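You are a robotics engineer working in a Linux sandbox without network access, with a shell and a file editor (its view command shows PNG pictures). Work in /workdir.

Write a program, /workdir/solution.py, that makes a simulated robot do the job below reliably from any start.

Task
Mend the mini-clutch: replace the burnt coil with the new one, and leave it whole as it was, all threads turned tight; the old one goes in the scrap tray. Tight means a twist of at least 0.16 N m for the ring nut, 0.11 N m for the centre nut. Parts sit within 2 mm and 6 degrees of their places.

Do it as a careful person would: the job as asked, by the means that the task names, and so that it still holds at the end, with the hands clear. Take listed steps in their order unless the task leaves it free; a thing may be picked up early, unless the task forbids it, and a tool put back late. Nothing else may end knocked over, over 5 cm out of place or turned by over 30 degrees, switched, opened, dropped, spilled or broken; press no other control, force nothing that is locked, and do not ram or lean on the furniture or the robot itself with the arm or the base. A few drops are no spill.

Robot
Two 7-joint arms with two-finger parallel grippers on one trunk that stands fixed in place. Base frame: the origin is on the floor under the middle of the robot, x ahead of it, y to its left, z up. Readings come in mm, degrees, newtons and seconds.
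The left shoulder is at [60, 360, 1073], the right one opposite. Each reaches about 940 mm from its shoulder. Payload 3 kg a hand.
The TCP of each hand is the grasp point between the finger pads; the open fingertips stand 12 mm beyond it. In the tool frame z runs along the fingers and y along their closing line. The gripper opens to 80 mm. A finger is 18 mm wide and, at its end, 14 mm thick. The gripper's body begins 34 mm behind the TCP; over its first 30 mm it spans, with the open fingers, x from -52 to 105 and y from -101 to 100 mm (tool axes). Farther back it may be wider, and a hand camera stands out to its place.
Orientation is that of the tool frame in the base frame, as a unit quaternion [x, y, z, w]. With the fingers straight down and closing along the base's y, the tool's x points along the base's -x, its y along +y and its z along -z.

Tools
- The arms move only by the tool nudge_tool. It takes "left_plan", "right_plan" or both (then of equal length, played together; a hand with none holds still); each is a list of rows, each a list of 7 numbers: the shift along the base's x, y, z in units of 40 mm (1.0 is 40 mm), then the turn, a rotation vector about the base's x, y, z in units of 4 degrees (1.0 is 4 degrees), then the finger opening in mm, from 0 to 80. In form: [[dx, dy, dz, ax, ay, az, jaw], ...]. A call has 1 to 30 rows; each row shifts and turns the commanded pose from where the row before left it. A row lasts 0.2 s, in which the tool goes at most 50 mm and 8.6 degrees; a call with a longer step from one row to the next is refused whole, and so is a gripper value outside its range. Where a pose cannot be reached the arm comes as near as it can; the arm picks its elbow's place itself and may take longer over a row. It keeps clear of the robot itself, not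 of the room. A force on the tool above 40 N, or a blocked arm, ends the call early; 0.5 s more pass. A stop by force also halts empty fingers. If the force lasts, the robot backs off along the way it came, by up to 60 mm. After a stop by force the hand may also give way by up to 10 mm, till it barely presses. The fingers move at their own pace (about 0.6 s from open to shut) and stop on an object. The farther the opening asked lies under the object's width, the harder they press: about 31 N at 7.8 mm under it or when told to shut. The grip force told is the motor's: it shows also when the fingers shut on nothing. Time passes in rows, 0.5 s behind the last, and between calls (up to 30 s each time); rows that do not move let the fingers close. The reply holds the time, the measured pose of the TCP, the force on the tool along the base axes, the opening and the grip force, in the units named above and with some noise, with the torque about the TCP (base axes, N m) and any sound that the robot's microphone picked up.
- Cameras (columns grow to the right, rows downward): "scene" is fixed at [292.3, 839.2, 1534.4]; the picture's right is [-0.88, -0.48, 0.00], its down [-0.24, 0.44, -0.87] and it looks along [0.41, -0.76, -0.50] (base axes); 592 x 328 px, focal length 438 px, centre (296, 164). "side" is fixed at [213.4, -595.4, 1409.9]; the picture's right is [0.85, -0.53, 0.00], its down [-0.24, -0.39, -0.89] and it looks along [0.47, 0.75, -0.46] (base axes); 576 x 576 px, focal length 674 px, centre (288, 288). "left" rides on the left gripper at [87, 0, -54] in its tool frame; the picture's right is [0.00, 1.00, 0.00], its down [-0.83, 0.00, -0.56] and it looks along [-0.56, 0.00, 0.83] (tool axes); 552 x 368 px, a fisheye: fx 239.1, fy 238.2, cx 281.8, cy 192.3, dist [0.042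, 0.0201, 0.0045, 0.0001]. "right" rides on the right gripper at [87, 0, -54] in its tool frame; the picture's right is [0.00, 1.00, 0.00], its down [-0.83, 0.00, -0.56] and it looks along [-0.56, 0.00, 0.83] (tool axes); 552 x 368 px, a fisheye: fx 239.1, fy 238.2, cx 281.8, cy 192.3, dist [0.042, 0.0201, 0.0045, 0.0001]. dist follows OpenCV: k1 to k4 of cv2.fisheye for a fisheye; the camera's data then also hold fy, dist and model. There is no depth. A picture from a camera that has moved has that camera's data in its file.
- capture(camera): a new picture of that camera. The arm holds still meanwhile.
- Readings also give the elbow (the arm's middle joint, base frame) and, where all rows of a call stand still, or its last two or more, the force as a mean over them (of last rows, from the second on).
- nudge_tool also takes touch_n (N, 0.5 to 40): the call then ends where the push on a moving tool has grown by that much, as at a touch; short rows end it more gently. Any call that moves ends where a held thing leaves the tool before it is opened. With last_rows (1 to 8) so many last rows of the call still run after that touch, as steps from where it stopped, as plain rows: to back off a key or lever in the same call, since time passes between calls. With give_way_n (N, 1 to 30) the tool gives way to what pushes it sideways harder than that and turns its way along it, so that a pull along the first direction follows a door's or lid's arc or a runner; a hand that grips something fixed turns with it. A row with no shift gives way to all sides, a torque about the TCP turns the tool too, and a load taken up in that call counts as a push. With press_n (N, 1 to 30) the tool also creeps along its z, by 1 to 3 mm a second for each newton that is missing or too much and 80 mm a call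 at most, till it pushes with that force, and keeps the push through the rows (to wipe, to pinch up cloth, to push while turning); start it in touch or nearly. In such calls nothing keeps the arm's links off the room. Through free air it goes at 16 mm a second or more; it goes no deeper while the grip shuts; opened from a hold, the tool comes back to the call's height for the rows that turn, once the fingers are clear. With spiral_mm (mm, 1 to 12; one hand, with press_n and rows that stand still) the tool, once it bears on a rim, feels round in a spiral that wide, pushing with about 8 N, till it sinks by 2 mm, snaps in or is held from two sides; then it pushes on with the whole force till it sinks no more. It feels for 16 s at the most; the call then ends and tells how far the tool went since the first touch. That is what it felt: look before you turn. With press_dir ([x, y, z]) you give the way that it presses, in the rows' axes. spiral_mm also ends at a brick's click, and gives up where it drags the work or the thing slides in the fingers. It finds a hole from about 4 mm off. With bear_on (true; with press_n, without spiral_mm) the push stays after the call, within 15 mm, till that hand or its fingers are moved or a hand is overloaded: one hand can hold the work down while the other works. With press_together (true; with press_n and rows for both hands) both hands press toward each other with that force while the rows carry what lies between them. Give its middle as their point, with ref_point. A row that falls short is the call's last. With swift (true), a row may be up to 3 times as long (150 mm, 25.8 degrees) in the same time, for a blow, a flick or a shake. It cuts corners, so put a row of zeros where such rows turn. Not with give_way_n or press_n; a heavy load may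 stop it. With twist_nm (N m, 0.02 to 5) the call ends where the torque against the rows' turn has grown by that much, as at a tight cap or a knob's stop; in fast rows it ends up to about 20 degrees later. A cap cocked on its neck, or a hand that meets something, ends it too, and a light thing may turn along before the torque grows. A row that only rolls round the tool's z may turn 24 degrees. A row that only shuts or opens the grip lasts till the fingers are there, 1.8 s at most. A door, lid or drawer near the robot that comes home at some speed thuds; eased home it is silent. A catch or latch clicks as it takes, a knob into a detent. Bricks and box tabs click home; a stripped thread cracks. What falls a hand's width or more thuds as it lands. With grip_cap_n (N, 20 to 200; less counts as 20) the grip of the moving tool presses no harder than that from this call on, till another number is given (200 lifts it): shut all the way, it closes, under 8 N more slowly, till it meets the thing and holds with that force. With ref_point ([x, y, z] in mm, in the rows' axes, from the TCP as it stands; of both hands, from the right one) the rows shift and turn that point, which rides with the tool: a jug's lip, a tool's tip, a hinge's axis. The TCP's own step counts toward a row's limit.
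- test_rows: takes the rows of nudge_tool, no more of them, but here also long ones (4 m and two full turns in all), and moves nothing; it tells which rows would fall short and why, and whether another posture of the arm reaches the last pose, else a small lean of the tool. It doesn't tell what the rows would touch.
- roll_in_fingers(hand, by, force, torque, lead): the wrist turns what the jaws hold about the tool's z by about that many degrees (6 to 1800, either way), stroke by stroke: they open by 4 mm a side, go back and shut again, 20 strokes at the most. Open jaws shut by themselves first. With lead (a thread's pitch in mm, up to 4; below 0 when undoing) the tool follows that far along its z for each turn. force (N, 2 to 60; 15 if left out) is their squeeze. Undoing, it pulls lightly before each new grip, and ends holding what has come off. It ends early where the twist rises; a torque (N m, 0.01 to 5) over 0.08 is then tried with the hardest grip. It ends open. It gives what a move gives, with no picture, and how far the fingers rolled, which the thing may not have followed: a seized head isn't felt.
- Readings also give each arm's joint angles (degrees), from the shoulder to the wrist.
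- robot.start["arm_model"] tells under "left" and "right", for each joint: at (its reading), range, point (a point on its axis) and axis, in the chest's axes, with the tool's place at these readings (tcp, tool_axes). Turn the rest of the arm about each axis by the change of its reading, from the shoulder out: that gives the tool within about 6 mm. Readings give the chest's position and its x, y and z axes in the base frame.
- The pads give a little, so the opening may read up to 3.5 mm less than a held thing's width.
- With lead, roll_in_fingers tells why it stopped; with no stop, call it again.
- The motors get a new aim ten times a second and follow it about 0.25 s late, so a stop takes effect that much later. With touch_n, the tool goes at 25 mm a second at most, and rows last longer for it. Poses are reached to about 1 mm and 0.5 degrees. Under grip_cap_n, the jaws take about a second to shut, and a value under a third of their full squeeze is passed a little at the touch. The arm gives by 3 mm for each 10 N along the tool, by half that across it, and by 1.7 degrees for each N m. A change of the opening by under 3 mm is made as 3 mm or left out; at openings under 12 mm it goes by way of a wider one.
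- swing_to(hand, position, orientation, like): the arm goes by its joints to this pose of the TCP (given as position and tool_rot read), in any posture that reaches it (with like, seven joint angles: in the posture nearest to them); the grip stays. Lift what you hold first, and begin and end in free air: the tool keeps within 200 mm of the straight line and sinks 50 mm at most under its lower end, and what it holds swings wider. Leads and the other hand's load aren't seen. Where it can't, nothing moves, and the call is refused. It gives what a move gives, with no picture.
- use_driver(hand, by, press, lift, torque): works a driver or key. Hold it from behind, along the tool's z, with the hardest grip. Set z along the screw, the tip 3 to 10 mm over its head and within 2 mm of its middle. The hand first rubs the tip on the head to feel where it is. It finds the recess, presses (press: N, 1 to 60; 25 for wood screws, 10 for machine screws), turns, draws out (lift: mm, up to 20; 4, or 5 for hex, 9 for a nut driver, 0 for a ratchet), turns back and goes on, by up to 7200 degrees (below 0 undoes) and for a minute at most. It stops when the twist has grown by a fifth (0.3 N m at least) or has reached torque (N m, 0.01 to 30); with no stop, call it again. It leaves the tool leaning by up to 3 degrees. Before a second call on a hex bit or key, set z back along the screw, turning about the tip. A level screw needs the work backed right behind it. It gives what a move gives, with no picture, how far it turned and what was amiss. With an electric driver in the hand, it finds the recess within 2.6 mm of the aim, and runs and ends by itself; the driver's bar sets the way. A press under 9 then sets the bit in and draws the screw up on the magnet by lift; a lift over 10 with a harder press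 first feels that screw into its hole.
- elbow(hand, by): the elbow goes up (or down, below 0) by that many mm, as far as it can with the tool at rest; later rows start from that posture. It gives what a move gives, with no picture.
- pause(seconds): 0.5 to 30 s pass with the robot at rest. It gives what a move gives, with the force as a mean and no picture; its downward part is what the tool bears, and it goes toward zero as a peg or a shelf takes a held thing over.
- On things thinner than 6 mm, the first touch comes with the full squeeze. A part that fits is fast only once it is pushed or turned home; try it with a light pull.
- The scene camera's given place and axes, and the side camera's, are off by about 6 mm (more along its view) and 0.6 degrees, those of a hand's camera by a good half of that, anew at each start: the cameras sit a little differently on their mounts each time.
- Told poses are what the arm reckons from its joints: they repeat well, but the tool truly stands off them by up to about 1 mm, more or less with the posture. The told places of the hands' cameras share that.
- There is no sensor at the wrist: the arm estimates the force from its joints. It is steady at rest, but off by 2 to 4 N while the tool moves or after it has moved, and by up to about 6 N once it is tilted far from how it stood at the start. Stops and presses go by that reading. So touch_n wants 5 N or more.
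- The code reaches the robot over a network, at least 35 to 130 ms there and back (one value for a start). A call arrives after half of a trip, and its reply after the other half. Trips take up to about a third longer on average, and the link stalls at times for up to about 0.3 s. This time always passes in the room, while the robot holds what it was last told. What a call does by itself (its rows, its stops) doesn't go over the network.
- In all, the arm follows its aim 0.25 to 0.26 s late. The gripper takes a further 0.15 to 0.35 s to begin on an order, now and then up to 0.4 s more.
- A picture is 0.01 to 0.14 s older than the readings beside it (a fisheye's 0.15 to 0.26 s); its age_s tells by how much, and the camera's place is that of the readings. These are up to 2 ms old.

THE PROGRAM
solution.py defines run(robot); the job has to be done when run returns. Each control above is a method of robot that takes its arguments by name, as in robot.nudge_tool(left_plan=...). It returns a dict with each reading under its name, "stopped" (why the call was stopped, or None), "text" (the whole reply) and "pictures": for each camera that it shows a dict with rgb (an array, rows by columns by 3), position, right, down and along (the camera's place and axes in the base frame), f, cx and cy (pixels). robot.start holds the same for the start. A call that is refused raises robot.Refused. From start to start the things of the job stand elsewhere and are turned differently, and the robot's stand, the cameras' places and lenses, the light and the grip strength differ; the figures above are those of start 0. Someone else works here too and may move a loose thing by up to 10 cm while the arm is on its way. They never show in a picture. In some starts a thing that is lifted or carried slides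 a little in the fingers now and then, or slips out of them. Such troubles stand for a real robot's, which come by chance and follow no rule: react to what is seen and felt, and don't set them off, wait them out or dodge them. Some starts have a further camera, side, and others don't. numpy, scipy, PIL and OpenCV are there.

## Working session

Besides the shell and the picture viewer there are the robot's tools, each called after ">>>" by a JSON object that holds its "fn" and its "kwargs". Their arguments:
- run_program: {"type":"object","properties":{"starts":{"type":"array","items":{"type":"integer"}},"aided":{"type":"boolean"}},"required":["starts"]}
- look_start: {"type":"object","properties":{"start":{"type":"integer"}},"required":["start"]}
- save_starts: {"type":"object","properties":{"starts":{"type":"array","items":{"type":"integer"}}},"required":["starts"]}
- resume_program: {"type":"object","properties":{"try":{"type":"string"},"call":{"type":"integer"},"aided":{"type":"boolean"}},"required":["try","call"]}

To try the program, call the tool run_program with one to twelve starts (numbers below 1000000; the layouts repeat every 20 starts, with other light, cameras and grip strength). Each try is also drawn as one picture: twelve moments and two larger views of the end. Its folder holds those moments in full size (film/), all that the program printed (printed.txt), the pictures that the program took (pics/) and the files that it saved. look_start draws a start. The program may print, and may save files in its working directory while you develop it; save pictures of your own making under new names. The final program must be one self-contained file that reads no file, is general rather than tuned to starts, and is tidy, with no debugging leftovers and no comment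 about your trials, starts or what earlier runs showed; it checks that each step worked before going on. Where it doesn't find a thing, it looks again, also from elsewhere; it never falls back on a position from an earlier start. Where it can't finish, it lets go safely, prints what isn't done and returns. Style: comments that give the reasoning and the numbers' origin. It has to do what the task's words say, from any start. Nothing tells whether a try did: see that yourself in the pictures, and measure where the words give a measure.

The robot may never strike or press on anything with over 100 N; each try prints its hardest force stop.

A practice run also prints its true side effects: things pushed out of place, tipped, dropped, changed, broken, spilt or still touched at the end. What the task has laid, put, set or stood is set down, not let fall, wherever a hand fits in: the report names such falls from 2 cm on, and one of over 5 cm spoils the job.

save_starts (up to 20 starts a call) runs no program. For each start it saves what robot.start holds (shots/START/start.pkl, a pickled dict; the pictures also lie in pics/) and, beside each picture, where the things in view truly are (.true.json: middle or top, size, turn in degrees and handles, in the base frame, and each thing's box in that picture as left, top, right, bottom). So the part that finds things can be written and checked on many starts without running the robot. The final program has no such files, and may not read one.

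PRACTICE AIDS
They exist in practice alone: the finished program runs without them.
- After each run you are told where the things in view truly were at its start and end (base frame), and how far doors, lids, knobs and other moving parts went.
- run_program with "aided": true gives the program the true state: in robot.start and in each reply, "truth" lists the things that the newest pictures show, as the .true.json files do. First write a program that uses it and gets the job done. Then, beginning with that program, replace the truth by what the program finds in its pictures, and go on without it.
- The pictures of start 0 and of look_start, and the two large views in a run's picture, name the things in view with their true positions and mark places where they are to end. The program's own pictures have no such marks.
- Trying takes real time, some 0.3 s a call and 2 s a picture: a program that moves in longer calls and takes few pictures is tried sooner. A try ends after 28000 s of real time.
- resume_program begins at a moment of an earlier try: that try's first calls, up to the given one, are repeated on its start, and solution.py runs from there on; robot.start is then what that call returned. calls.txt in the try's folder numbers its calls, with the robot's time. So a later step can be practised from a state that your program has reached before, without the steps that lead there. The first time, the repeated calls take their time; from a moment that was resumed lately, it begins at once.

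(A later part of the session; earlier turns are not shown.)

```bash
cd /workdir && cat src/c_calib.py src/d_parts.py src/e_scene.py
```

```text
def grain(view, points):
    """The table's grain at these points (1 mm apart), and where bare wood shows."""
    rgb = view.sample(view.rgb, points)
    usual = np.median(rgb.reshape(-1, 3), axis=0)
    wood = (np.linalg.norm(chroma(rgb) - chroma(usual), axis=-1) < 0.3) & (rgb[..., 1] > 0.55 * usual[1])
    wood = cv2.erode(wood.astype(np.uint8), np.ones((13, 13), np.uint8)) > 0
    level = np.log(rgb.sum(-1) + 30)
    # Lines of the grain are 2 to 6 mm wide; gloss and shadows are much wider, noise is finer.
    return cv2.GaussianBlur(level, (0, 0), 1.0) - cv2.GaussianBlur(level, (0, 0), 3.5), wood


def match_grain(views, spot, table, reach):
    """Patches of grain seen in two views: (view, pixel, other view, pixel, weight matrix)."""
    points, half = grid(spot, 120, 1.0, table), 24
    maps = [grain(view, points) for view in views]
    middles = range(half + reach, len(points) - half - reach, 30)
    found = []
    for (a, (map_a, wood_a)), (b, (map_b, wood_b)) in itertools.combinations(zip(views, maps), 2):
        for i, j in itertools.product(middles, middles):
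            patch = np.s_[i - half:i + half + 1, j - half:j + half + 1]
            if not (wood_a[patch].all() and wood_b[patch].all()):
                continue
            wide = half + reach
            score = cv2.matchTemplate(map_b[i - wide:i + wide + 1, j - wide:j + wide + 1], map_a[patch],
                                      cv2.TM_CCOEFF_NORMED)
            u, v = np.unravel_index(score.argmax(), score.shape)
            if score[u, v] < 0.6 or not (0 < u < 2 * reach and 0 < v < 2 * reach):
                continue
            s = score[u - 1:u + 2, v - 1:v + 2].astype(float)
            mixed = (s[2, 2] + s[0, 0] - s[0, 2] - s[2, 0]) / 4
            sharp = -np.array([[s[2, 1] + s[0, 1] - 2 * s[1, 1], mixed], [mixed, s[1, 2] + s[1, 0] - 2 * s[1, 1]]])
            if np.linalg.eigvalsh(sharp)[0] < 0.004:
                continue
            shift = [u - reach, v - reach] + np.linalg.solve(sharp, [s[2, 1] - s[0, 1], s[1, 2] - s[1, 0]]) / 2
            # Straight grain says nothing along its own run: weigh by the peak's sharpness.
            found.append((views.index(a), a.project(points[i, j]), views.index(b),
                          b.project(points[i, j] + [*shift, 0]), np.linalg.cholesky(sharp / np.trace(sharp)).T))
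    return found


def calibrate(views, spot, table):
    """The mount error and table height at which all views show the grain in the same place."""
    unknown = np.array([0.0] * 6 + [table])
    for reach in (16, 5, 3):
        found = match_grain(views, spot, unknown[6], reach)
        if len(found) < 20:
            return None
        first, first_pixels, second, second_pixels, weights = map(np.array, zip(*found))

        def misfit(guess):
            apart = np.zeros((len(found), 3))
            for k, view in enumerate(views):
                view.remount(guess)
                apart[first == k] += view.on_plane(first_pixels[first == k], guess[6])
                apart[second == k] -= view.on_plane(second_pixels[second == k], guess[6])
            # The stated spread of the mount (3 mm, 0.35 degrees) steadies what the views leave open.
            return np.concatenate([np.einsum("nij,nj->ni", weights, apart[:, :2]).ravel(),
                                   0.3 * guess[:6] / [3, 3, 3, 0.35, 0.35, 0.35]])

        unknown = least_squares(misfit, unknown, loss="soft_l1", f_scale=0.3).x
    return unknown if np.median(np.abs(misfit(unknown))) < 0.5 else None


# ---------------------------------------------------------------- the parts, and finding them

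@dataclass(frozen=True)
class Part:
    """Sizes are read off the parts, in calibrated pictures and with the jaws."""
    name: str
    seat: float         # underside above the table when fitted
    height: float
    radius: float
    width: float        # what the jaws read when they hold it
    grip: float         # TCP above its underside then: the tips stay 2 to 3 mm off whatever lies below
    colours: tuple      # rings (radius, height, paint) by which it is recognised
    edges: tuple        # circles (radius, height, half that shows: 1 near, -1 far, 0 both)
    park: tuple = ()    # where it is best put aside, from the shaft: first off goes farthest, so none passes over another
    rest: float = 0     # underside above the table there
    yaw: float = 0      # of the hand there: near the one it has on the shaft
    touch: float = 0    # opening at which the fingertips land on its top
    pitch: float = 0    # of its thread, which has six turns
    squeeze: float = HARDEST
    lean: float = 0     # the coils sit so deep that the shaft has to pass beside the gripper's body
    plug: str = ""      # paint of a coil's plug
    # The least likeness and edge strength. Parts score 0.55 and more, the border of anything large 0.25 and 0.3.
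    least: tuple = (0.35, 0.45)

    @property
    def ahead(self):
        """From its axis to the TCP, along heading(yaw): leaning fingers take it with their ends."""
        return TIP * math.sin(math.radians(self.lean))


CAP = Part("dust cap", 187, 18, 12.5, 24.2, 14.5, park=(-135, 300), touch=4,
           colours=((6, 17, "red"), (8, 2, "red"), (25, 9, "ground")),
           edges=((12.5, 0.25, 1), (12.2, 15, -1)))
NUT = Part("centre nut", 186, 10, 8.5, 12.5, 16, park=(-140, 230), yaw=60, pitch=1.25, squeeze=30,
           least=(0.2, 0.45),   # on its side it mirrors the wood
           colours=((4.5, 9, "grey"), (16, 5, "ground")),
           edges=((3.75, 8.8, 0), (7.7, 1, 1), (6.7, 10, -1)))
PLATE = Part("clutch plate", 160, 26, 44, 57.8, 24, park=(-42, 308), touch=42,
             colours=((18, 26, "grey"), (38, 3, "grey"), (56, 10, "ground")),
             edges=((44, 2, 1), (29, 22, -1)))
SHIM = Part("gap shim", 180, 2, 17.5, 34, 10.3, rest=16, touch=14, squeeze=20,   # it is put aside on a peg
            colours=((11, 1.5, "brass"), (2, 5, "grey"), (32, -12, "ground")),
            edges=((17.5, 1, 0), (17.75, -15.5, 1)))
FALLEN = replace(SHIM, rest=0, grip=TIP - 1, touch=0,   # the shim flat on the table: the tips have to bear on the wood
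                 least=(0.5, 0.33),   # brass on wood has faint edges
                 colours=((11, 2, "brass"), (2, 0, "wood"), (25, 0, "not brass")),
                 edges=((17.5, 2, 0), (5.7, 1, 0)))
RING = Part("ring nut", 168, 9, 21, 41, 14.8, park=(-88, 165), yaw=60, touch=33, pitch=1.5,
            colours=((17.5, 5, "thing"), (7, 4, "ground"), (29, 4, "ground")),
            edges=((20.6, 0.5, 1), (20.6, 8.7, -1), (14.4, 8, 1), (14.4, 0.25, -1)))
PULLEY = Part("pulley", 135, 33, 48, 50.8, 38, park=(10, 195), touch=36,
              colours=((21, 32, "thing"), (42, 24, "thing"), (62, 12, "ground")),
              edges=((15.25, 31.75, 0), (17.6, 31.75, 0), (21.25, 31.6, 0)))
BURNT = Part("burnt coil", 130, 24, 36.5, 72.5, 20.2, park=(-100, -400), yaw=200, touch=54, lean=32, plug="thing",
             colours=((31.5, 24, "thing"), (21, 12, "thing"), (47, 12, "ground")),
             edges=((36.5, 24, 0),))
COIL = Part("new coil", 130, 24, 36.5, 72.5, 20.2, park=(40, -220), yaw=200, touch=54, lean=32, plug="white",
            colours=((31.5, 24, "thing"), (20, 14, "warm"), (47, 12, "ground")),
            edges=((27.5, 24, 0), (35, 24, 0), (15.25, 16, 0)))
PEG = Part("shim's peg", 0, 21, 18, 18.9, 18.5,
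           colours=((14, 3, "blue"), (30, 4, "ground")),
           edges=((17.75, 0.5, 1), (9, 16, 0)))
STACK = (CAP, NUT, PLATE, SHIM, RING, PULLEY)   # from the top down
NOSE = ((13.75, 178, 0), (36.25, 153.25, 0))    # circles round the shaft once the pulley is off
CAP_MIDDLE = 193                                # middle of the red patch that the fitted cap makes
# The compressor as upright cylinders (x, y, radius, height): body, plug bracket, two ears, two ports.
BODY = ((0, 0, 50, 205), (-58, 0, 22, 152), (0, 64, 19, 90), (0, -64, 19, 90), (55, 25, 14, 45), (55, -25, 14, 45))


def forms(part):
    """How a part can lie when it is off the shaft."""
    return (SHIM, FALLEN) if part is SHIM else (part,)


def fit_edges(view, edges, xy, z):
    """Where, within 6 mm of xy, these circles lie best on the picture's edges, and how strong those are."""
    toward = math.degrees(math.atan2(*(view.eye[:2] - xy)[::-1]))
    outward = np.array([heading(toward + angle) for angle in range(0, 360, 6)])
    shown = [outward[outward @ outward[0] * half >= -0.01] for _, _, half in edges]
    rim = np.concatenate([at_height(radius * out, z + height) for out, (radius, height, _) in zip(shown, edges)])
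    pixel = at_height(np.concatenate(shown), 0) * np.linalg.norm(view.eye - [*xy, z]) / view.focal[0]
    for reach, step in ((6, 0.75), (1, 0.1)):
        places = grid(xy, reach, step, 0).reshape(-1, 1, 3)
        change = view.sample(view.rgb, places + rim + pixel) - view.sample(view.rgb, places + rim - pixel)
        strength = np.sqrt(np.linalg.norm(change, axis=-1) / view.wood[1]).mean(-1)   # the root tames glints
        xy = places[strength.argmax(), 0, :2]
    return xy, strength.max()


def find_part(view, part, around, reach, z, possible=lambda xy: True):
    """Axis of the part, lying at height z within reach of a place, and where that is possible."""
    step, likeness = 2.0, 1.0
    for radius, height, paint in part.colours:
        rim = math.ceil(radius / step) + 1
        cells = np.arange(-rim, rim + 1) * step
        ring = np.clip(1 - abs(np.hypot(cells[:, None], cells) - radius) / step, 0, 1)
        flat = view.sample(view.paint[paint], grid(around, reach + rim * step, step, z + height))
        likeness = likeness * cv2.filter2D(flat, -1, ring / ring.sum())[rim:-rim, rim:-rim]
    likeness = cv2.GaussianBlur(likeness, (0, 0), 1.0)
    places = grid(around, reach, step, z)[..., :2]
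    likely = (likeness == maximum_filter(likeness, 9)) & (likeness > part.least[0])
    candidates = [(fit, place) for fit, place in zip(likeness[likely], places[likely]) if possible(place)]
    best, most = None, 0.0
    for fit, place in sorted(candidates, key=lambda pair: -pair[0])[:8]:
        xy, strength = fit_edges(view, part.edges, place, z)
        if strength > part.least[1] and fit * strength > most:
            best, most = xy, fit * strength
    return best


def blobs(mask, least):
    """Outlines of the patches of a mask that cover at least so many pixels."""
    outlines, _ = cv2.findContours(mask.astype(np.uint8), cv2.RETR_EXTERNAL, cv2.CHAIN_APPROX_NONE)
    return [outline[:, 0].astype(np.float32) for outline in outlines if cv2.contourArea(outline) >= least]


def find_cap(views):
    """Middle of the fitted dust cap, from two views: a red spot of its size above the blue base plate."""
    spots = [[(view, view.ray((blob.min(0) + blob.max(0)) / 2), math.sqrt(cv2.contourArea(blob)) / view.focal[0])
              for blob in blobs(view.paint["red"], 20)] for view in views]
    best, most = None, 0.1
    for first, second in itertools.combinations(spots, 2):
        for (a, ray_a, size_a), (b, ray_b, size_b) in itertools.product(first, second):
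            if ray_a @ ray_b > math.cos(math.radians(15)):
                continue
            far_a, far_b = np.linalg.lstsq(np.stack([ray_a, -ray_b], 1), b.eye - a.eye, rcond=None)[0]
            ends = np.array([a.eye + far_a * ray_a, b.eye + far_b * ray_b])
            # The mounts' errors let the rays miss each other by about a centimetre.
            if np.linalg.norm(ends[0] - ends[1]) > 20 or not all(17 < s < 30 for s in (far_a * size_a, far_b * size_b)):
                continue
            middle = ends.mean(0)
            base = grid(middle, 80, 8, middle[2] - CAP_MIDDLE + 6)
            blue = min(view.sample(view.paint["blue"], base).mean() for view in (a, b))
            if blue > most:
                best, most = middle, blue
    return best


def base_heading(views, axis, table):
    """How the compressor is turned: the direction in which the outline of its base plate lines up."""
    rims = []
    for view in views:
        beside_wood = cv2.dilate(view.paint["wood"], np.ones((7, 7), np.uint8))
        outline = np.concatenate(blobs(view.paint["blue"], 50) or [np.zeros((1, 2))])
        rim = view.on_plane(outline[beside_wood[tuple(outline.astype(int).T[::-1])] > 0], table + 4)[:, :2] - axis
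        rims.append(rim[np.linalg.norm(rim, axis=1) < 120])

    def lined_up(angle):
        across = [rim @ heading(angle + side) for rim in rims for side in (0, 90)]
        return sum(np.exp(-(offsets[:, None] - offsets) ** 2 / 2).sum() for offsets in across)

    rough = max(range(-44, 45, 2), key=lined_up)
    return max(rough + np.arange(-2, 2, 0.2), key=lined_up)


def find_tray(view, table):
    """Middle of the orange tray, if the whole of its rim (135 by 170 mm, 30 high) is in the picture."""
    for blob in blobs(view.paint["orange"], 500):
        middle, sides, _ = cv2.minAreaRect(view.on_plane(blob, table + 30)[:, :2].astype(np.float32))
        if np.abs(np.sort(sides) - [135, 170]).max() < 16:
            return np.array(middle)
    return None


def plug_heading(view, coil, xy, z):
    """Direction from a coil's axis to its plug, whose top is 14 mm square, 59.5 out and 18.5 up."""
    def share(image, angles, sideways):
        points = [[xy + turned((out, side), angle) for out in (55, 58, 61, 64) for side in sideways] for angle in angles]
        return view.sample(image, at_height(np.array(points), z + 18.5)).mean(1)

    fit = share(view.paint[coil.plug], range(360), (-5, 0, 5)) - share(view.paint[coil.plug], range(360), (-17, 17))
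    if fit.max() < 0.45:
        return None
    angles, blue = fit.argmax() + np.arange(-10, 10, 0.2), view.rgb[..., 2].copy()
    return angles[(share(blue, angles, (-6, 6)) - share(blue, angles, (-8, 8))).argmax()]


def springs(view, xy, z):
    """The pattern of the clutch plate's three leaf springs, one column a degree, from the half facing the camera."""
    out = np.array([heading(angle) for angle in range(360)])
    flange = at_height(xy + np.arange(32, 42, 0.6)[:, None, None] * out, z + 5)
    level = np.log(view.sample(view.rgb, flange).sum(-1) + 60)
    fine = gaussian_filter1d(level, 1, mode="wrap") - gaussian_filter1d(level, 4, mode="wrap")
    return (fine * (out @ (view.eye[:2] - xy) > 0)).reshape(-1, 3, 120).sum(1)


def turn_between(before, after):
    """By how many degrees the plate has turned between two such patterns."""
    return max(range(-60, 60), key=lambda turn: (np.roll(before, turn, axis=1) * after).sum())


def posture(view, part, xy, z):
    """The cap or the centre nut from straight above: its middle, the directions that its axis may have if it
    lies on its side (the likelier first), and whether it shows the cap's dark hollow."""
    patches = blobs(view.sample(view.paint[part.colours[0][2]], grid(xy, 25, 0.5, z + 0.8 * part.height)) > 0.5, 100)
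    if not patches:
        raise Missed(f"the {part.name} has been moved")
    nearest = min(patches, key=lambda patch: np.linalg.norm(patch.mean(0) - 50))
    middle, sides, angle = cv2.minAreaRect(nearest[:, ::-1] / 2)
    middle = xy - 25 + middle
    # On its side it looks about 2 mm longer than it is high; on its end, at least 4.5 mm wider than that.
    axes = [angle + 90 * k for k in np.argsort(abs(np.array(sides) - part.height - 2)) if min(sides) < part.height + 3.3]
    rings = [[middle + radius * heading(angle) for angle in range(0, 360, 15)] for radius in (5, 10.7)]
    inside, rim = view.sample(view.rgb, at_height(np.array(rings), z + part.height))[..., 0].mean(1)
    return middle, axes, part is CAP and inside < 0.8 * rim   # the hollow reads 0.5 of the rim, the top 1.2


def gaps(points, things):
    """How far each point is beside, and how far above, each of the cylinders (x, y, radius, height) near by."""
    things = things[np.linalg.norm(things[:, :2] - points[:, :2].mean(0), axis=1) < 250]
    return np.linalg.norm(points[:, None, :2] - things[:, :2], axis=-1) - things[:, 2], points[:, None, 2] - things[:, 3]


class Bench:
    """A map of the table in 5 mm cells: what has been seen bare, and what is the low tray."""

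    def __init__(self, middle, table):
        self.cells = grid(middle, 600, 5, table)
        self.bare = np.zeros(self.cells.shape[:2], bool)
        self.tray = self.bare.copy()

    def add(self, view):
        for known, paint in ((self.bare, "wood"), (self.tray, "orange")):
            seen = (view.sample(view.paint[paint], self.cells) > 0.5).astype(np.uint8)
            known |= cv2.morphologyEx(seen, cv2.MORPH_OPEN, np.ones((5, 5), np.uint8)) > 0

    def was_free(self, xy, radius):
        """Whether a part can have come to lie here: most of the disc has been seen empty."""
        disc = np.linalg.norm(self.cells[..., :2] - xy, axis=-1) < radius
        return (self.bare | self.tray)[disc].sum() > 0.4 * disc.sum()

    def strike_out(self, view, xy, radius):
        """Forget the cells round xy that this view does not show bare. Returns True if there were some."""
        covered = ((np.linalg.norm(self.cells[..., :2] - xy, axis=-1) < radius)
                   & (view.sample(view.paint["wood"], self.cells) < 0.1))
        if covered.sum() > 3:
            self.bare &= ~covered
        return covered.sum() > 3

    def free_place(self, wish, radius, margin, taken):
        """The place nearest to the wish with that much bare wood round it, giving up margin where it must."""
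        places = self.cells[..., :2]
        room = 5 * cv2.distanceTransform(self.bare.astype(np.uint8), cv2.DIST_L2, 5)
        for x, y, size, _ in taken:
            room = np.minimum(room, np.linalg.norm(places - [x, y], axis=-1) - size)
        cost = np.linalg.norm(places - wish, axis=-1) + 10 * np.maximum(radius + margin - room, 0)
        best = np.unravel_index(cost.argmin(), cost.shape)
        if room[best] < radius:
            raise Trouble("there is no room on the table")
        return places[best]

    def clutter(self):
        """All else on the table as cylinders (x, y, radius, height), rising inward like the leaflet's stand."""
        stretches = blobs(self.bare | self.tray, 0)   # the largest is the table; the floor can look like wood
        outline = cv2.convexHull(max(stretches, key=cv2.contourArea).astype(np.int32))
        table = cv2.fillConvexPoly(np.zeros(self.bare.shape, np.uint8), outline, 1)
        covered = (cv2.erode(table, np.ones((5, 5), np.uint8)) > 0) & ~self.bare
        covered &= cv2.erode((self.tray & ~self.bare).astype(np.uint8), np.ones((5, 5), np.uint8)) == 0   # its floor
        covered[::2] = covered[:, ::2] = False
        depth = 5 * cv2.distanceTransform((~(self.bare | self.tray)).astype(np.uint8), cv2.DIST_L2, 5)[covered]
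        return np.column_stack([self.cells[covered][:, :2], np.full(len(depth), 8), np.minimum(30 + 1.5 * depth, 250)])
```

```bash
cd /workdir && sed -n 1,420p src/f_job.py
```

```text
# ---------------------------------------------------------------- the job

# Offsets (along the jaws' faces, across them, turn) tried when a part does not go on. The jaws centre a part
# across their faces, so the first is the likelier error. A step is 1.1 mm, within the tightest fit of +-0.7.
SHIFTS = sorted(((1.1 * along, 1.1 * across, 0) for along in range(-3, 4) for across in range(-2, 3)),
                key=lambda shift: math.hypot(shift[0], 1.7 * shift[1]))[:21]
TURNS = (1.5, -1.5, 3, -3, 4.5, -4.5, 6, -6)
TIP_FROM, TIP_TO = -27, 47   # leans at which the camera, and the lug opposite, still clear the table by 7 mm


class Job:
    def __init__(self, robot):
        self.robot = robot
        self.left, self.right = Hand(robot, "left"), Hand(robot, "right")
        self.axis = self.table = self.turn = None   # the shaft, the table's height, the compressor's yaw
        self.bench = self.peg = self.tray = self.springs = None
        self.sightings = []   # where views have shown the part that is sought,
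        self.tried = None     # and where it was last found; both till it is gripped
        self.lying = {}    # part on the table or the peg -> its axis
        self.facing = {}   # part -> how far it is turned from its fitted state
        self.raised = {}   # part on the shaft -> how far it stands above its seat
        self.bias = {}     # part -> what the camera gets wrong about it from near by, in the hand's axes

    def steps(self):
        def carrying(hand, part, put):
            return functools.partial(self.carry, hand, part, put)

        return [("find the compressor", self.survey),
                ("calibrate the cameras", self.calibrate),
                ("measure the compressor", self.measure),
                ("find the shim's peg", self.find_peg),
                *((f"take off the {part.name}", functools.partial(self.take_off, part)) for part in STACK),
                ("clear the left hand", functools.partial(self.stand_aside, self.left)),
                ("find the scrap tray", self.find_tray),
                ("find the new coil", self.find_coil),
                ("put the burnt coil in the scrap tray", carrying(self.right, BURNT, self.scrap)),
                ("fit the new coil", carrying(self.right, COIL, self.fit)),
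                ("clear the right hand", functools.partial(self.stand_aside, self.right)),
                *((f"fit the {part.name}", carrying(self.left, part, self.fit)) for part in STACK[::-1]),
                ("clear the left hand", functools.partial(self.stand_aside, self.left))]

    # ---- moving about

    def travel(self, hand, xy, yaw, lean=0.0):
        """Queue a move to above xy: first up, then across."""
        height = self.table + TRAVEL
        return hand.to(z=max(hand.aim[2], height)).to(xy, max(hand.aim[2], height), yaw, lean).to(z=height)

    def ferry(self, hand, xy, yaw):
        """Queue a move of the held part to above xy, no higher than need be, so that a fall would be short."""
        part, things = hand.held, self.things(hand.held)
        rim = np.array([[*(part.radius * heading(angle)), -part.grip] for angle in range(0, 360, 30)])
        goal = xy - hand.ahead * heading(yaw)
        stops = np.linspace([*hand.aim[:2], hand.aim[3]], [*goal, yaw], 2 + int(np.linalg.norm(goal - hand.aim[:2]) / 35))
        heights = []
        for *place, turn in stops:
            points = np.concatenate([attitude(turn, part.lean).apply(hand_points(part.width)), rim])
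            beside, above = gaps(points + [*place, 0], things)
            # 50 mm pass over any loose thing; 35 mm to the side cover one leg of the way, and a coil's plug.
            heights.append(max(part.grip + 50, 10 - above[beside < 35].min(initial=0)))
        heights = np.minimum(np.maximum.accumulate(heights), np.maximum.accumulate(heights[::-1])[::-1])   # no dips
        for (*place, turn), height in zip(stops[1:], np.maximum(heights[:-1], heights[1:])):
            if abs(self.table + height - hand.aim[2]) > 1:
                hand.to(z=self.table + height)
            hand.to(place, yaw=turn)
        return hand

    def stand_aside(self, hand):
        self.travel(hand, self.axis + [-160, 360 * hand.sign], hand.aim[3], hand.aim[4]).by(30).go()

    def look_around(self, hand, middle, yaw, lean, find):
        """Look from above the middle, then from places round it, until find(view) gives something."""
        for ahead, aside in ((0, 0), (0, 90), (-70, 0), (0, -90), (50, 0), (-70, 200)):
            view = self.travel(hand, middle + [ahead, aside * hand.sign], yaw, lean).look()
            if not hand.held:
                self.bench.add(view)
            found = find(view)
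            if found is not None:
                return found
        return None

    def taken(self, but):
        """The known things on the table, but for one part, as upright cylinders (x, y, radius, height)."""
        things = self.lying if but is SHIM else {PEG: self.peg, **self.lying}
        return [(*xy, part.radius, part.rest + part.height) for part, xy in things.items() if part is not but]

    def things(self, but):
        """All that stands on the table, but for one part, as such cylinders."""
        clutter = self.bench.clutter()
        clutter[np.linalg.norm(clutter[:, :2] - self.axis, axis=1) < 120, 3] = 8   # the base plate
        for xy, radius in ((self.peg, PEG.radius + 15), (self.lying.get(but, self.peg), but.radius + 25)):
            clutter = clutter[np.linalg.norm(clutter[:, :2] - xy, axis=1) > radius]
        return np.array([*clutter, *((*(self.axis + turned(body, self.turn)), *body[2:]) for body in BODY),
                         *self.taken(but)])

    def free_place(self, part, wish, margin):
        # 120 mm round the shaft keeps the gripper (102 to each side) off the compressor's ears.
        return self.bench.free_place(wish, part.radius + 10, margin, [(*self.axis, 120, 0), *self.taken(part)])

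    def yaws_for(self, part):
        """The yaws at which the hand can take a part from the table, each with its cost in mm of room."""
        if not part.lean > 0:
            return {yaw: 0.02 * abs(yaw - part.yaw) for yaw in range(-180, 76, 15)}
        # A plug has to stay between the fingers; the new coil's on the camera's side, as it has to go on the shaft.
        plug, period = self.turn + 180 + self.facing[part], 360 if part is COIL else 180
        offs = {yaw: (yaw - plug + 10) % period - 10 for yaw in range(130, 261, 5)}
        # The right arm reaches far only at yaws of 180 to 230.
        return {yaw: 0.05 * abs(off - 30) + max(abs(yaw - 205) - 25, 0) for yaw, off in offs.items() if off <= 55}

    def approach(self, hand, part, yaws, leans, ahead, up, opening):
        """Choose a yaw and lean at which the hand has room, with its TCP so far ahead of a lying part and up from
        the table, and come down by feel to 40 mm above that pose. Returns the yaw."""
        xy, things, points = self.lying[part], self.things(part), hand_points(opening)
        room = {(yaw, lean): np.maximum(*gaps(attitude(yaw, lean).apply(points) + [*(xy + ahead * heading(yaw)), up],
                                              things)).min(initial=15) for yaw in yaws for lean in leans}
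        poses = [pose for pose in room if room[pose] > -8]   # the map draws things too large by about that much
        if not poses:
            raise Missed(f"the hand has no room at the {part.name}")
        yaw, lean = max(poses, key=lambda pose: room[pose] - yaws[pose[0]] - 0.1 * abs(pose[1]))
        aim, z = xy + ahead * heading(yaw), self.table + up + 40
        self.travel(hand, aim, yaw, lean).wait(jaw=opening).go()
        hand.sync().feel_down(aim, z, 8, step=5)
        if np.linalg.norm(hand.sync().pos - [*aim, z]) > 8:
            raise Missed(f"the hand does not get to the {part.name}")
        return yaw

    # ---- getting to know the scene

    def survey(self):
        """Find the compressor to a centimetre, and the bare wood round it."""
        views = [View(self.robot.start["pictures"][hand.side], hand.mount) for hand in (self.left, self.right)]
        for ahead, aside in ((480, 330), (600, 160), (None, None)):
            cap = find_cap(views)
            if cap is not None:
                break
            if ahead is None:
                raise Trouble("the compressor is not in sight")
            views += [hand.to([ahead, aside * hand.sign], 1330, 0, 0).look() for hand in (self.left, self.right)]
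        self.axis, self.table = cap[:2], cap[2] - CAP_MIDDLE
        self.bench = Bench(self.axis, self.table)
        for view in views:
            self.bench.add(view)

    def calibrate(self):
        """Show each camera one patch of table from six sides. Turns part its shift from the table's, leans its height."""
        overviews = []
        for hand, wish in ((self.left, (-70, 250)), (self.right, (-100, -440))):
            for shift in (0, 50 * hand.sign):
                spot = self.bench.free_place(self.axis + wish + [0, shift], 80, 35, [(*self.axis, 100, 0)])
                self.travel(hand, spot, 0)
                views = [hand.to(spot, self.table + up, yaw * hand.sign, lean).wait().look() for yaw, lean, up in
                         ((75, 0, 130), (0, 0, 80), (0, -20, 140), (-90, 0, 130), (-180, 0, 80), (-180, 30, 100))]
                tries = (calibrate(views, spot, self.table + off) for off in (0, 8, -8))
                found = next((result for result in tries if result is not None), None)
                if found is not None:
                    break
            else:
                raise Trouble(f"the {hand.side} camera does not make out the table's grain")
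            hand.mount = found[:6]
            if hand is self.left:
                self.table = found[6]
            overviews.append(self.travel(hand, spot, hand.aim[3]).by(60).look())
        self.stand_aside(self.right)
        self.bench = Bench(self.axis, self.table)
        for view in overviews:
            self.bench.add(view)

    def measure(self):
        """The shaft's place and height by touch; the compressor's and the clutch plate's turn by sight."""
        hand, views = self.left, []
        for yaw in (-90, 0, -180, 80):
            views.append(self.travel(hand, self.axis, yaw).look())
            self.bench.add(views[-1])
            cap = find_cap(views)
            if cap is not None:
                break
        if cap is None or abs(cap[2] - CAP_MIDDLE - self.table) > 8:
            raise Trouble("the dust cap is not where it seemed to be")
        self.axis = hand.axis = cap[:2]
        self.turn = base_heading(views, self.axis, self.table)
        error = self.top_of(hand, PLATE)
        if abs(error) > 5:
            raise Trouble("the clutch plate is not at its height")
        self.table += error
        self.axis = hand.axis = self.centre_on(CAP, self.axis, self.table + CAP.seat, (-90, 0))
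        self.springs = springs(views[1], self.axis, self.table + PLATE.seat)

    def centre_on(self, thing, xy, z, yaws):
        """Grip a fixed round thing from two sides; the arm gives way, and so shows its middle to 0.3 mm."""
        hand, xy = self.left, xy.copy()
        for yaw in yaws:
            hand.to(z=z + thing.height + TIP + 8, jaw=thing.width + 16).to(xy, yaw=yaw).go()
            if hand.feel_down(xy, z + thing.grip, 7):
                raise Trouble(f"the fingers do not go round the {thing.name}")
            for _ in range(3):
                hand.sync().to(xy, z + thing.grip).shut(30)
                width, drawn = hand.width, (hand.pos[:2] - xy) @ heading(yaw + 90)
                hand.wait(jaw=thing.width + 16).go()
                if abs(width - thing.width) > 2.2:
                    raise Trouble(f"the jaws read {width} mm on the {thing.name}")
                xy += drawn * heading(yaw + 90)
                if abs(drawn) < 0.6:
                    break
        return xy

    def top_of(self, hand, part, force=8):
        """Press the fingertips on a part on the shaft. Returns how much higher it stands than it should."""
        xy = hand.axis + part.ahead * heading(hand.aim[3])
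        z = self.table + part.seat + part.height + tip_depth(part.lean)
        hand.to(z=max(hand.aim[2], z + 14), step=15).to(xy, lean=part.lean).wait(jaw=part.touch).arrive()
        if not hand.feel_down(xy, z + 8, 6) and hand.to(xy, z - 9, step=2).run(touch_n=6) and hand.pos[2] < z - 6:
            raise Missed(f"the {part.name} is not on the shaft")
        return hand.press(force) - z

    def find_peg(self):
        peg = self.look_around(self.left, self.axis + [-90, 60], 0, 0, lambda view: find_part(
            view, PEG, self.axis, 250, self.table, lambda xy: np.linalg.norm(xy - self.axis) > 110))
        if peg is None:
            raise Trouble("the peg is not in sight")
        # These two yaws keep the long side of the gripper away from the compressor.
        side = (math.degrees(math.atan2(*(self.axis - peg)[::-1])) + 90) % 180 - 90
        self.travel(self.left, peg, side - 45)
        self.peg = self.centre_on(PEG, peg, self.table, (side - 45, side + 45))

    def find_tray(self):
        seen = self.bench.cells[self.bench.tray][:, :2]
        near = np.median(seen, axis=0) if len(seen) else self.axis + [0, -250]
        self.tray = self.look_around(self.right, near, BURNT.yaw, BURNT.lean, lambda view: find_tray(view, self.table))
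        if self.tray is None:
            raise Trouble("the scrap tray is not in sight")

    def find_coil(self):
        """Find the new coil, and the shaft as the right arm and its camera see it."""
        hand, yaw = self.right, self.turn + 210
        if self.search(hand, COIL, self.axis + [20, -200]) is None:
            raise Trouble("the new coil is not in sight")
        self.travel(hand, self.axis + BURNT.ahead * heading(yaw), yaw, BURNT.lean).to(z=self.table + 235)
        hand.axis, strength = fit_edges(hand.look(), NOSE, self.axis, self.table)
        if strength < 0.45 or np.linalg.norm(hand.axis - self.axis) > 3:
            hand.axis = self.axis

    # ---- picking

    def carry(self, hand, part, put):
        """Pick the part and put it. After a miss or a slip, find out where it is and start again from there."""
        for misses in range(12):
            try:
                if misses and hand.held is None:
                    self.trace(hand, part)
                if hand.held is None:
                    lying = [form for form in forms(part) if form in self.lying]
                    if lying:
                        self.pick_from_table(hand, *lying)
                    else:
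                        self.pick_from_shaft(hand, part, misses > 0)
                return put(hand, part)
            except Missed as miss:
                print(f"{miss}; trying again")
        raise Trouble(f"twelve tries with the {part.name} have failed")

    def search(self, hand, part, around):
        """Look for the part on the table till two views agree, and note where it lies. Returns its form, or None."""
        self.lying = {other: xy for other, xy in self.lying.items() if other not in forms(part)}

        def possible(form, xy):
            if form is SHIM:
                return np.linalg.norm(xy - self.peg) < 10
            apart = all(np.linalg.norm(xy - thing[:2]) > thing[2] for thing in [(*self.axis, 75), *self.taken(form)])
            return apart and (form is COIL or self.bench.was_free(xy, 0.7 * form.radius))

        def find(view):
            for form in forms(part):
                xy = find_part(view, form, around, 320, self.table + form.rest, functools.partial(possible, form))
                if xy is not None:
                    self.sightings.append(xy)
                    if sum(np.linalg.norm(xy - other) < 10 for other in self.sightings) > 1 and self.note(view, form, xy):
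                        return form
            return None

        return self.look_around(hand, around, part.yaw, part.lean, find)

    def note(self, view, part, xy):
        """Note where a part lies and, if that shows, how it is turned. Returns False if the plug is hidden."""
        if part is PLATE:
            self.facing[part] = turn_between(self.springs, springs(view, xy, self.table))
        if part.plug:
            plug = plug_heading(view, part, xy, self.table)
            if plug is None:
                return False
            self.facing[part] = plug - 180 - self.turn
        self.lying[part] = xy
        return True

    def look_closely(self, hand, part, xy, yaw):
        """Hover 30 mm over the part. Returns the view and where it shows the part, or None."""
        hand.to(xy + part.ahead * heading(yaw), self.table + part.rest + part.height + TIP + 30, yaw, part.lean)
        view = hand.look()
        return view, find_part(view, part, xy, 24, self.table + part.rest)

    def pick_from_table(self, hand, part):
        yaw = self.approach(hand, part, self.yaws_for(part), [part.lean], part.ahead, part.rest + part.grip, part.width + 14)
        bias = self.bias.get(part, np.median(list(self.bias.values()), axis=0) if self.bias else (0, 0))
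        bias = turned(bias, yaw) * (hand is self.left)
        for corrected in range(5):   # look, correct the aim, and look again till the two agree
            xy = self.lying[part]
            view, seen = self.look_closely(hand, part, xy, yaw)
            if seen is None or not self.note(view, part, seen - bias):
                raise Missed(f"the {part.name} is not where it was")
            if corrected and np.linalg.norm(self.lying[part] - xy) < 1.2:
                break
        else:
            raise Missed(f"the looks at the {part.name} do not agree")
        self.grasp(hand, part, self.lying[part], self.table + part.rest, yaw)
        hand.home_yaw = yaw - self.facing.get(part, 0)
        del self.lying[part]
        hand.by(12, step=6).by(38, step=20).go()

    def pick_from_shaft(self, hand, part, fallen_back):
        yaw = self.turn + 210 if part.lean else 0
        self.travel(hand, hand.axis + part.ahead * heading(yaw), yaw, part.lean).arrive()
        # What has fallen back may hang askew or high, and so may the shim at any time: lay it flat first.
        if part.touch and (fallen_back or part is SHIM):
            self.raised[part] = max(self.top_of(hand, part), 0)
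        z = self.table + part.seat + self.raised.get(part, 0)
        self.grasp(hand, part, hand.axis, z, yaw)
        hand.home_yaw = yaw
        if part.pitch:
            self.unscrew(part, z + part.grip)
        if part is CAP:
            hand.by(GIVE * 30, step=2).go()   # slowly: the cap holds on with up to 25 N
        hand.to(z=self.table + SHAFT + 10 + part.grip, step=8).go()

    def grasp(self, hand, part, xy, z, yaw):
        """Grip the part whose underside is centred at xy, z."""
        aim = xy + part.ahead * heading(yaw)
        hand.wait(jaw=part.width + 14).settle(aim, z + part.height + TIP + 5, yaw, part.lean)
        if hand.feel_down(aim, z + part.grip, 7):
            raise Missed(f"the fingers do not go round the {part.name}")
        self.clasp(hand, part, aim, z + part.grip, part.squeeze)
        hand.held, hand.ahead = part, (xy - hand.pos[:2]) @ heading(yaw)
        self.sightings, self.tried = [], None

    def clasp(self, hand, part, xy, z, squeeze):
        """Shut on the part and return the TCP's height. Jaws that read too wide have caught what lies below it."""
        for up in (0, 1.2, 2.4):
            hand.sync().to(xy, z + up).shut(squeeze)
            width = hand.width
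            if abs(width - part.width) < 2.2:
                return z + up
            hand.wait(jaw=part.width + 14).go()
            if width < part.width:
                break
        raise Missed(f"the jaws read {width} mm on the {part.name}")

    # ---- after a miss or a slip

    def trace(self, hand, part):
        """Find the part, and see to it that it can be picked. If it is not on the table, only the shaft is left."""
        hand.sync(turn=True).wait(3).wait(jaw=max(hand.width, part.width + 14)).go()
        form = self.search(hand, part, hand.pos[:2])
        if form is None or form is SHIM:
            return
        xy = self.lying[form]
        stuck = self.tried is not None and np.linalg.norm(xy - self.tried) < 10
        self.tried = None if stuck else xy
        beside_tray = part is BURNT and np.linalg.norm(xy - self.tray) < 120   # it may hang on the rim
        way = (self.tray if beside_tray else self.free_place(form, xy, 30)) - xy
        if stuck and np.linalg.norm(way) > 15:
            self.drag(hand, form, way)
        elif part in (CAP, NUT):
            self.stand_up(hand, part, stuck)

    def drag(self, hand, part, way):
        """Slide a part that lies against something into the open: the fingertips hold it better than the wood does."""
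        yaws, leans = ({part.yaw: 0}, [part.lean]) if part.lean else (self.yaws_for(part), [TIP_FROM, 0, TIP_TO])
        xy = self.lying[part]
        self.approach(hand, part, yaws, leans, 0, part.height + TIP + 2, part.touch)
        hand.feel_down(xy, self.table + tip_depth(hand.lean) - 2, 6)
        hand.sync().by(-GIVE * 7, step=2).to(xy + way, step=4).run()
        hand.sync().by(30, step=10).go()
        raise Missed(f"the {part.name} had to be slid into the open")

    def stand_up(self, hand, part, stuck):
        """The two small parts tumble when they fall. If this one has, tip it a quarter turn further."""
        self.approach(hand, part, self.yaws_for(part), [15], 70, 50, part.width + 14)   # puts the camera right over it
        hand.feel_down(hand.aim[:2], self.table + 50, 8, step=5)
        self.lying[part], axes, hollow = posture(hand.sync().look(), part, self.lying[part], self.table)
        if not (axes or hollow or stuck):   # a centre nut on its head shows only in the jaws: they meet its flange
            return
        tumbled = replace(part, width=2 * part.radius - 1, grip=tip_depth(TIP_FROM) + 1.5, lean=TIP_FROM, squeeze=30)
        for axis in axes or [None]:
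            yaws = self.yaws_for(tumbled) if axis is None else {
                yaw: 0.02 * abs(yaw) for yaw in axis + np.arange(-360, 181, 180) if -180 <= yaw <= 75}
            yaw = self.approach(hand, part, yaws, [TIP_FROM], tumbled.ahead, tumbled.grip, tumbled.width + 14)
            with contextlib.suppress(Missed):   # by its end faces it is too narrow
                self.grasp(hand, tumbled, self.lying[part], self.table, yaw)
                break
        else:
            raise Missed(f"the jaws do not fit the tumbled {part.name}")
        del self.lying[part]
        # Always set down at the same yaw, so that each tipping carries on from the one before.
        self.ferry(hand.by(30, step=8), self.place_for(part), 0).to(lean=TIP_TO).go()
        hand.feel_down(hand.aim[:2], self.table + tip_depth(TIP_TO) - 3, 6)
        self.release(hand, tumbled)
        hand.wait(2).by(50, step=15).to(lean=0).go()
        raise Missed(f"the {part.name} had tumbled")

    # ---- the threads

    def regrip(self, nut, z, yaw, squeeze):
        hand = self.left
        hand.wait(jaw=nut.width + 11).to(yaw=yaw, turn=23.5).go()
        return self.clasp(hand, nut, hand.axis, z, squeeze)

    def unscrew(self, nut, z):
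        """Undo stroke by stroke, following the pitch, until the nut comes along with a pull of 3 mm."""
        hand, rise = self.left, nut.pitch * (UNDONE - DONE_UP) / 360
        hand.held = None
```

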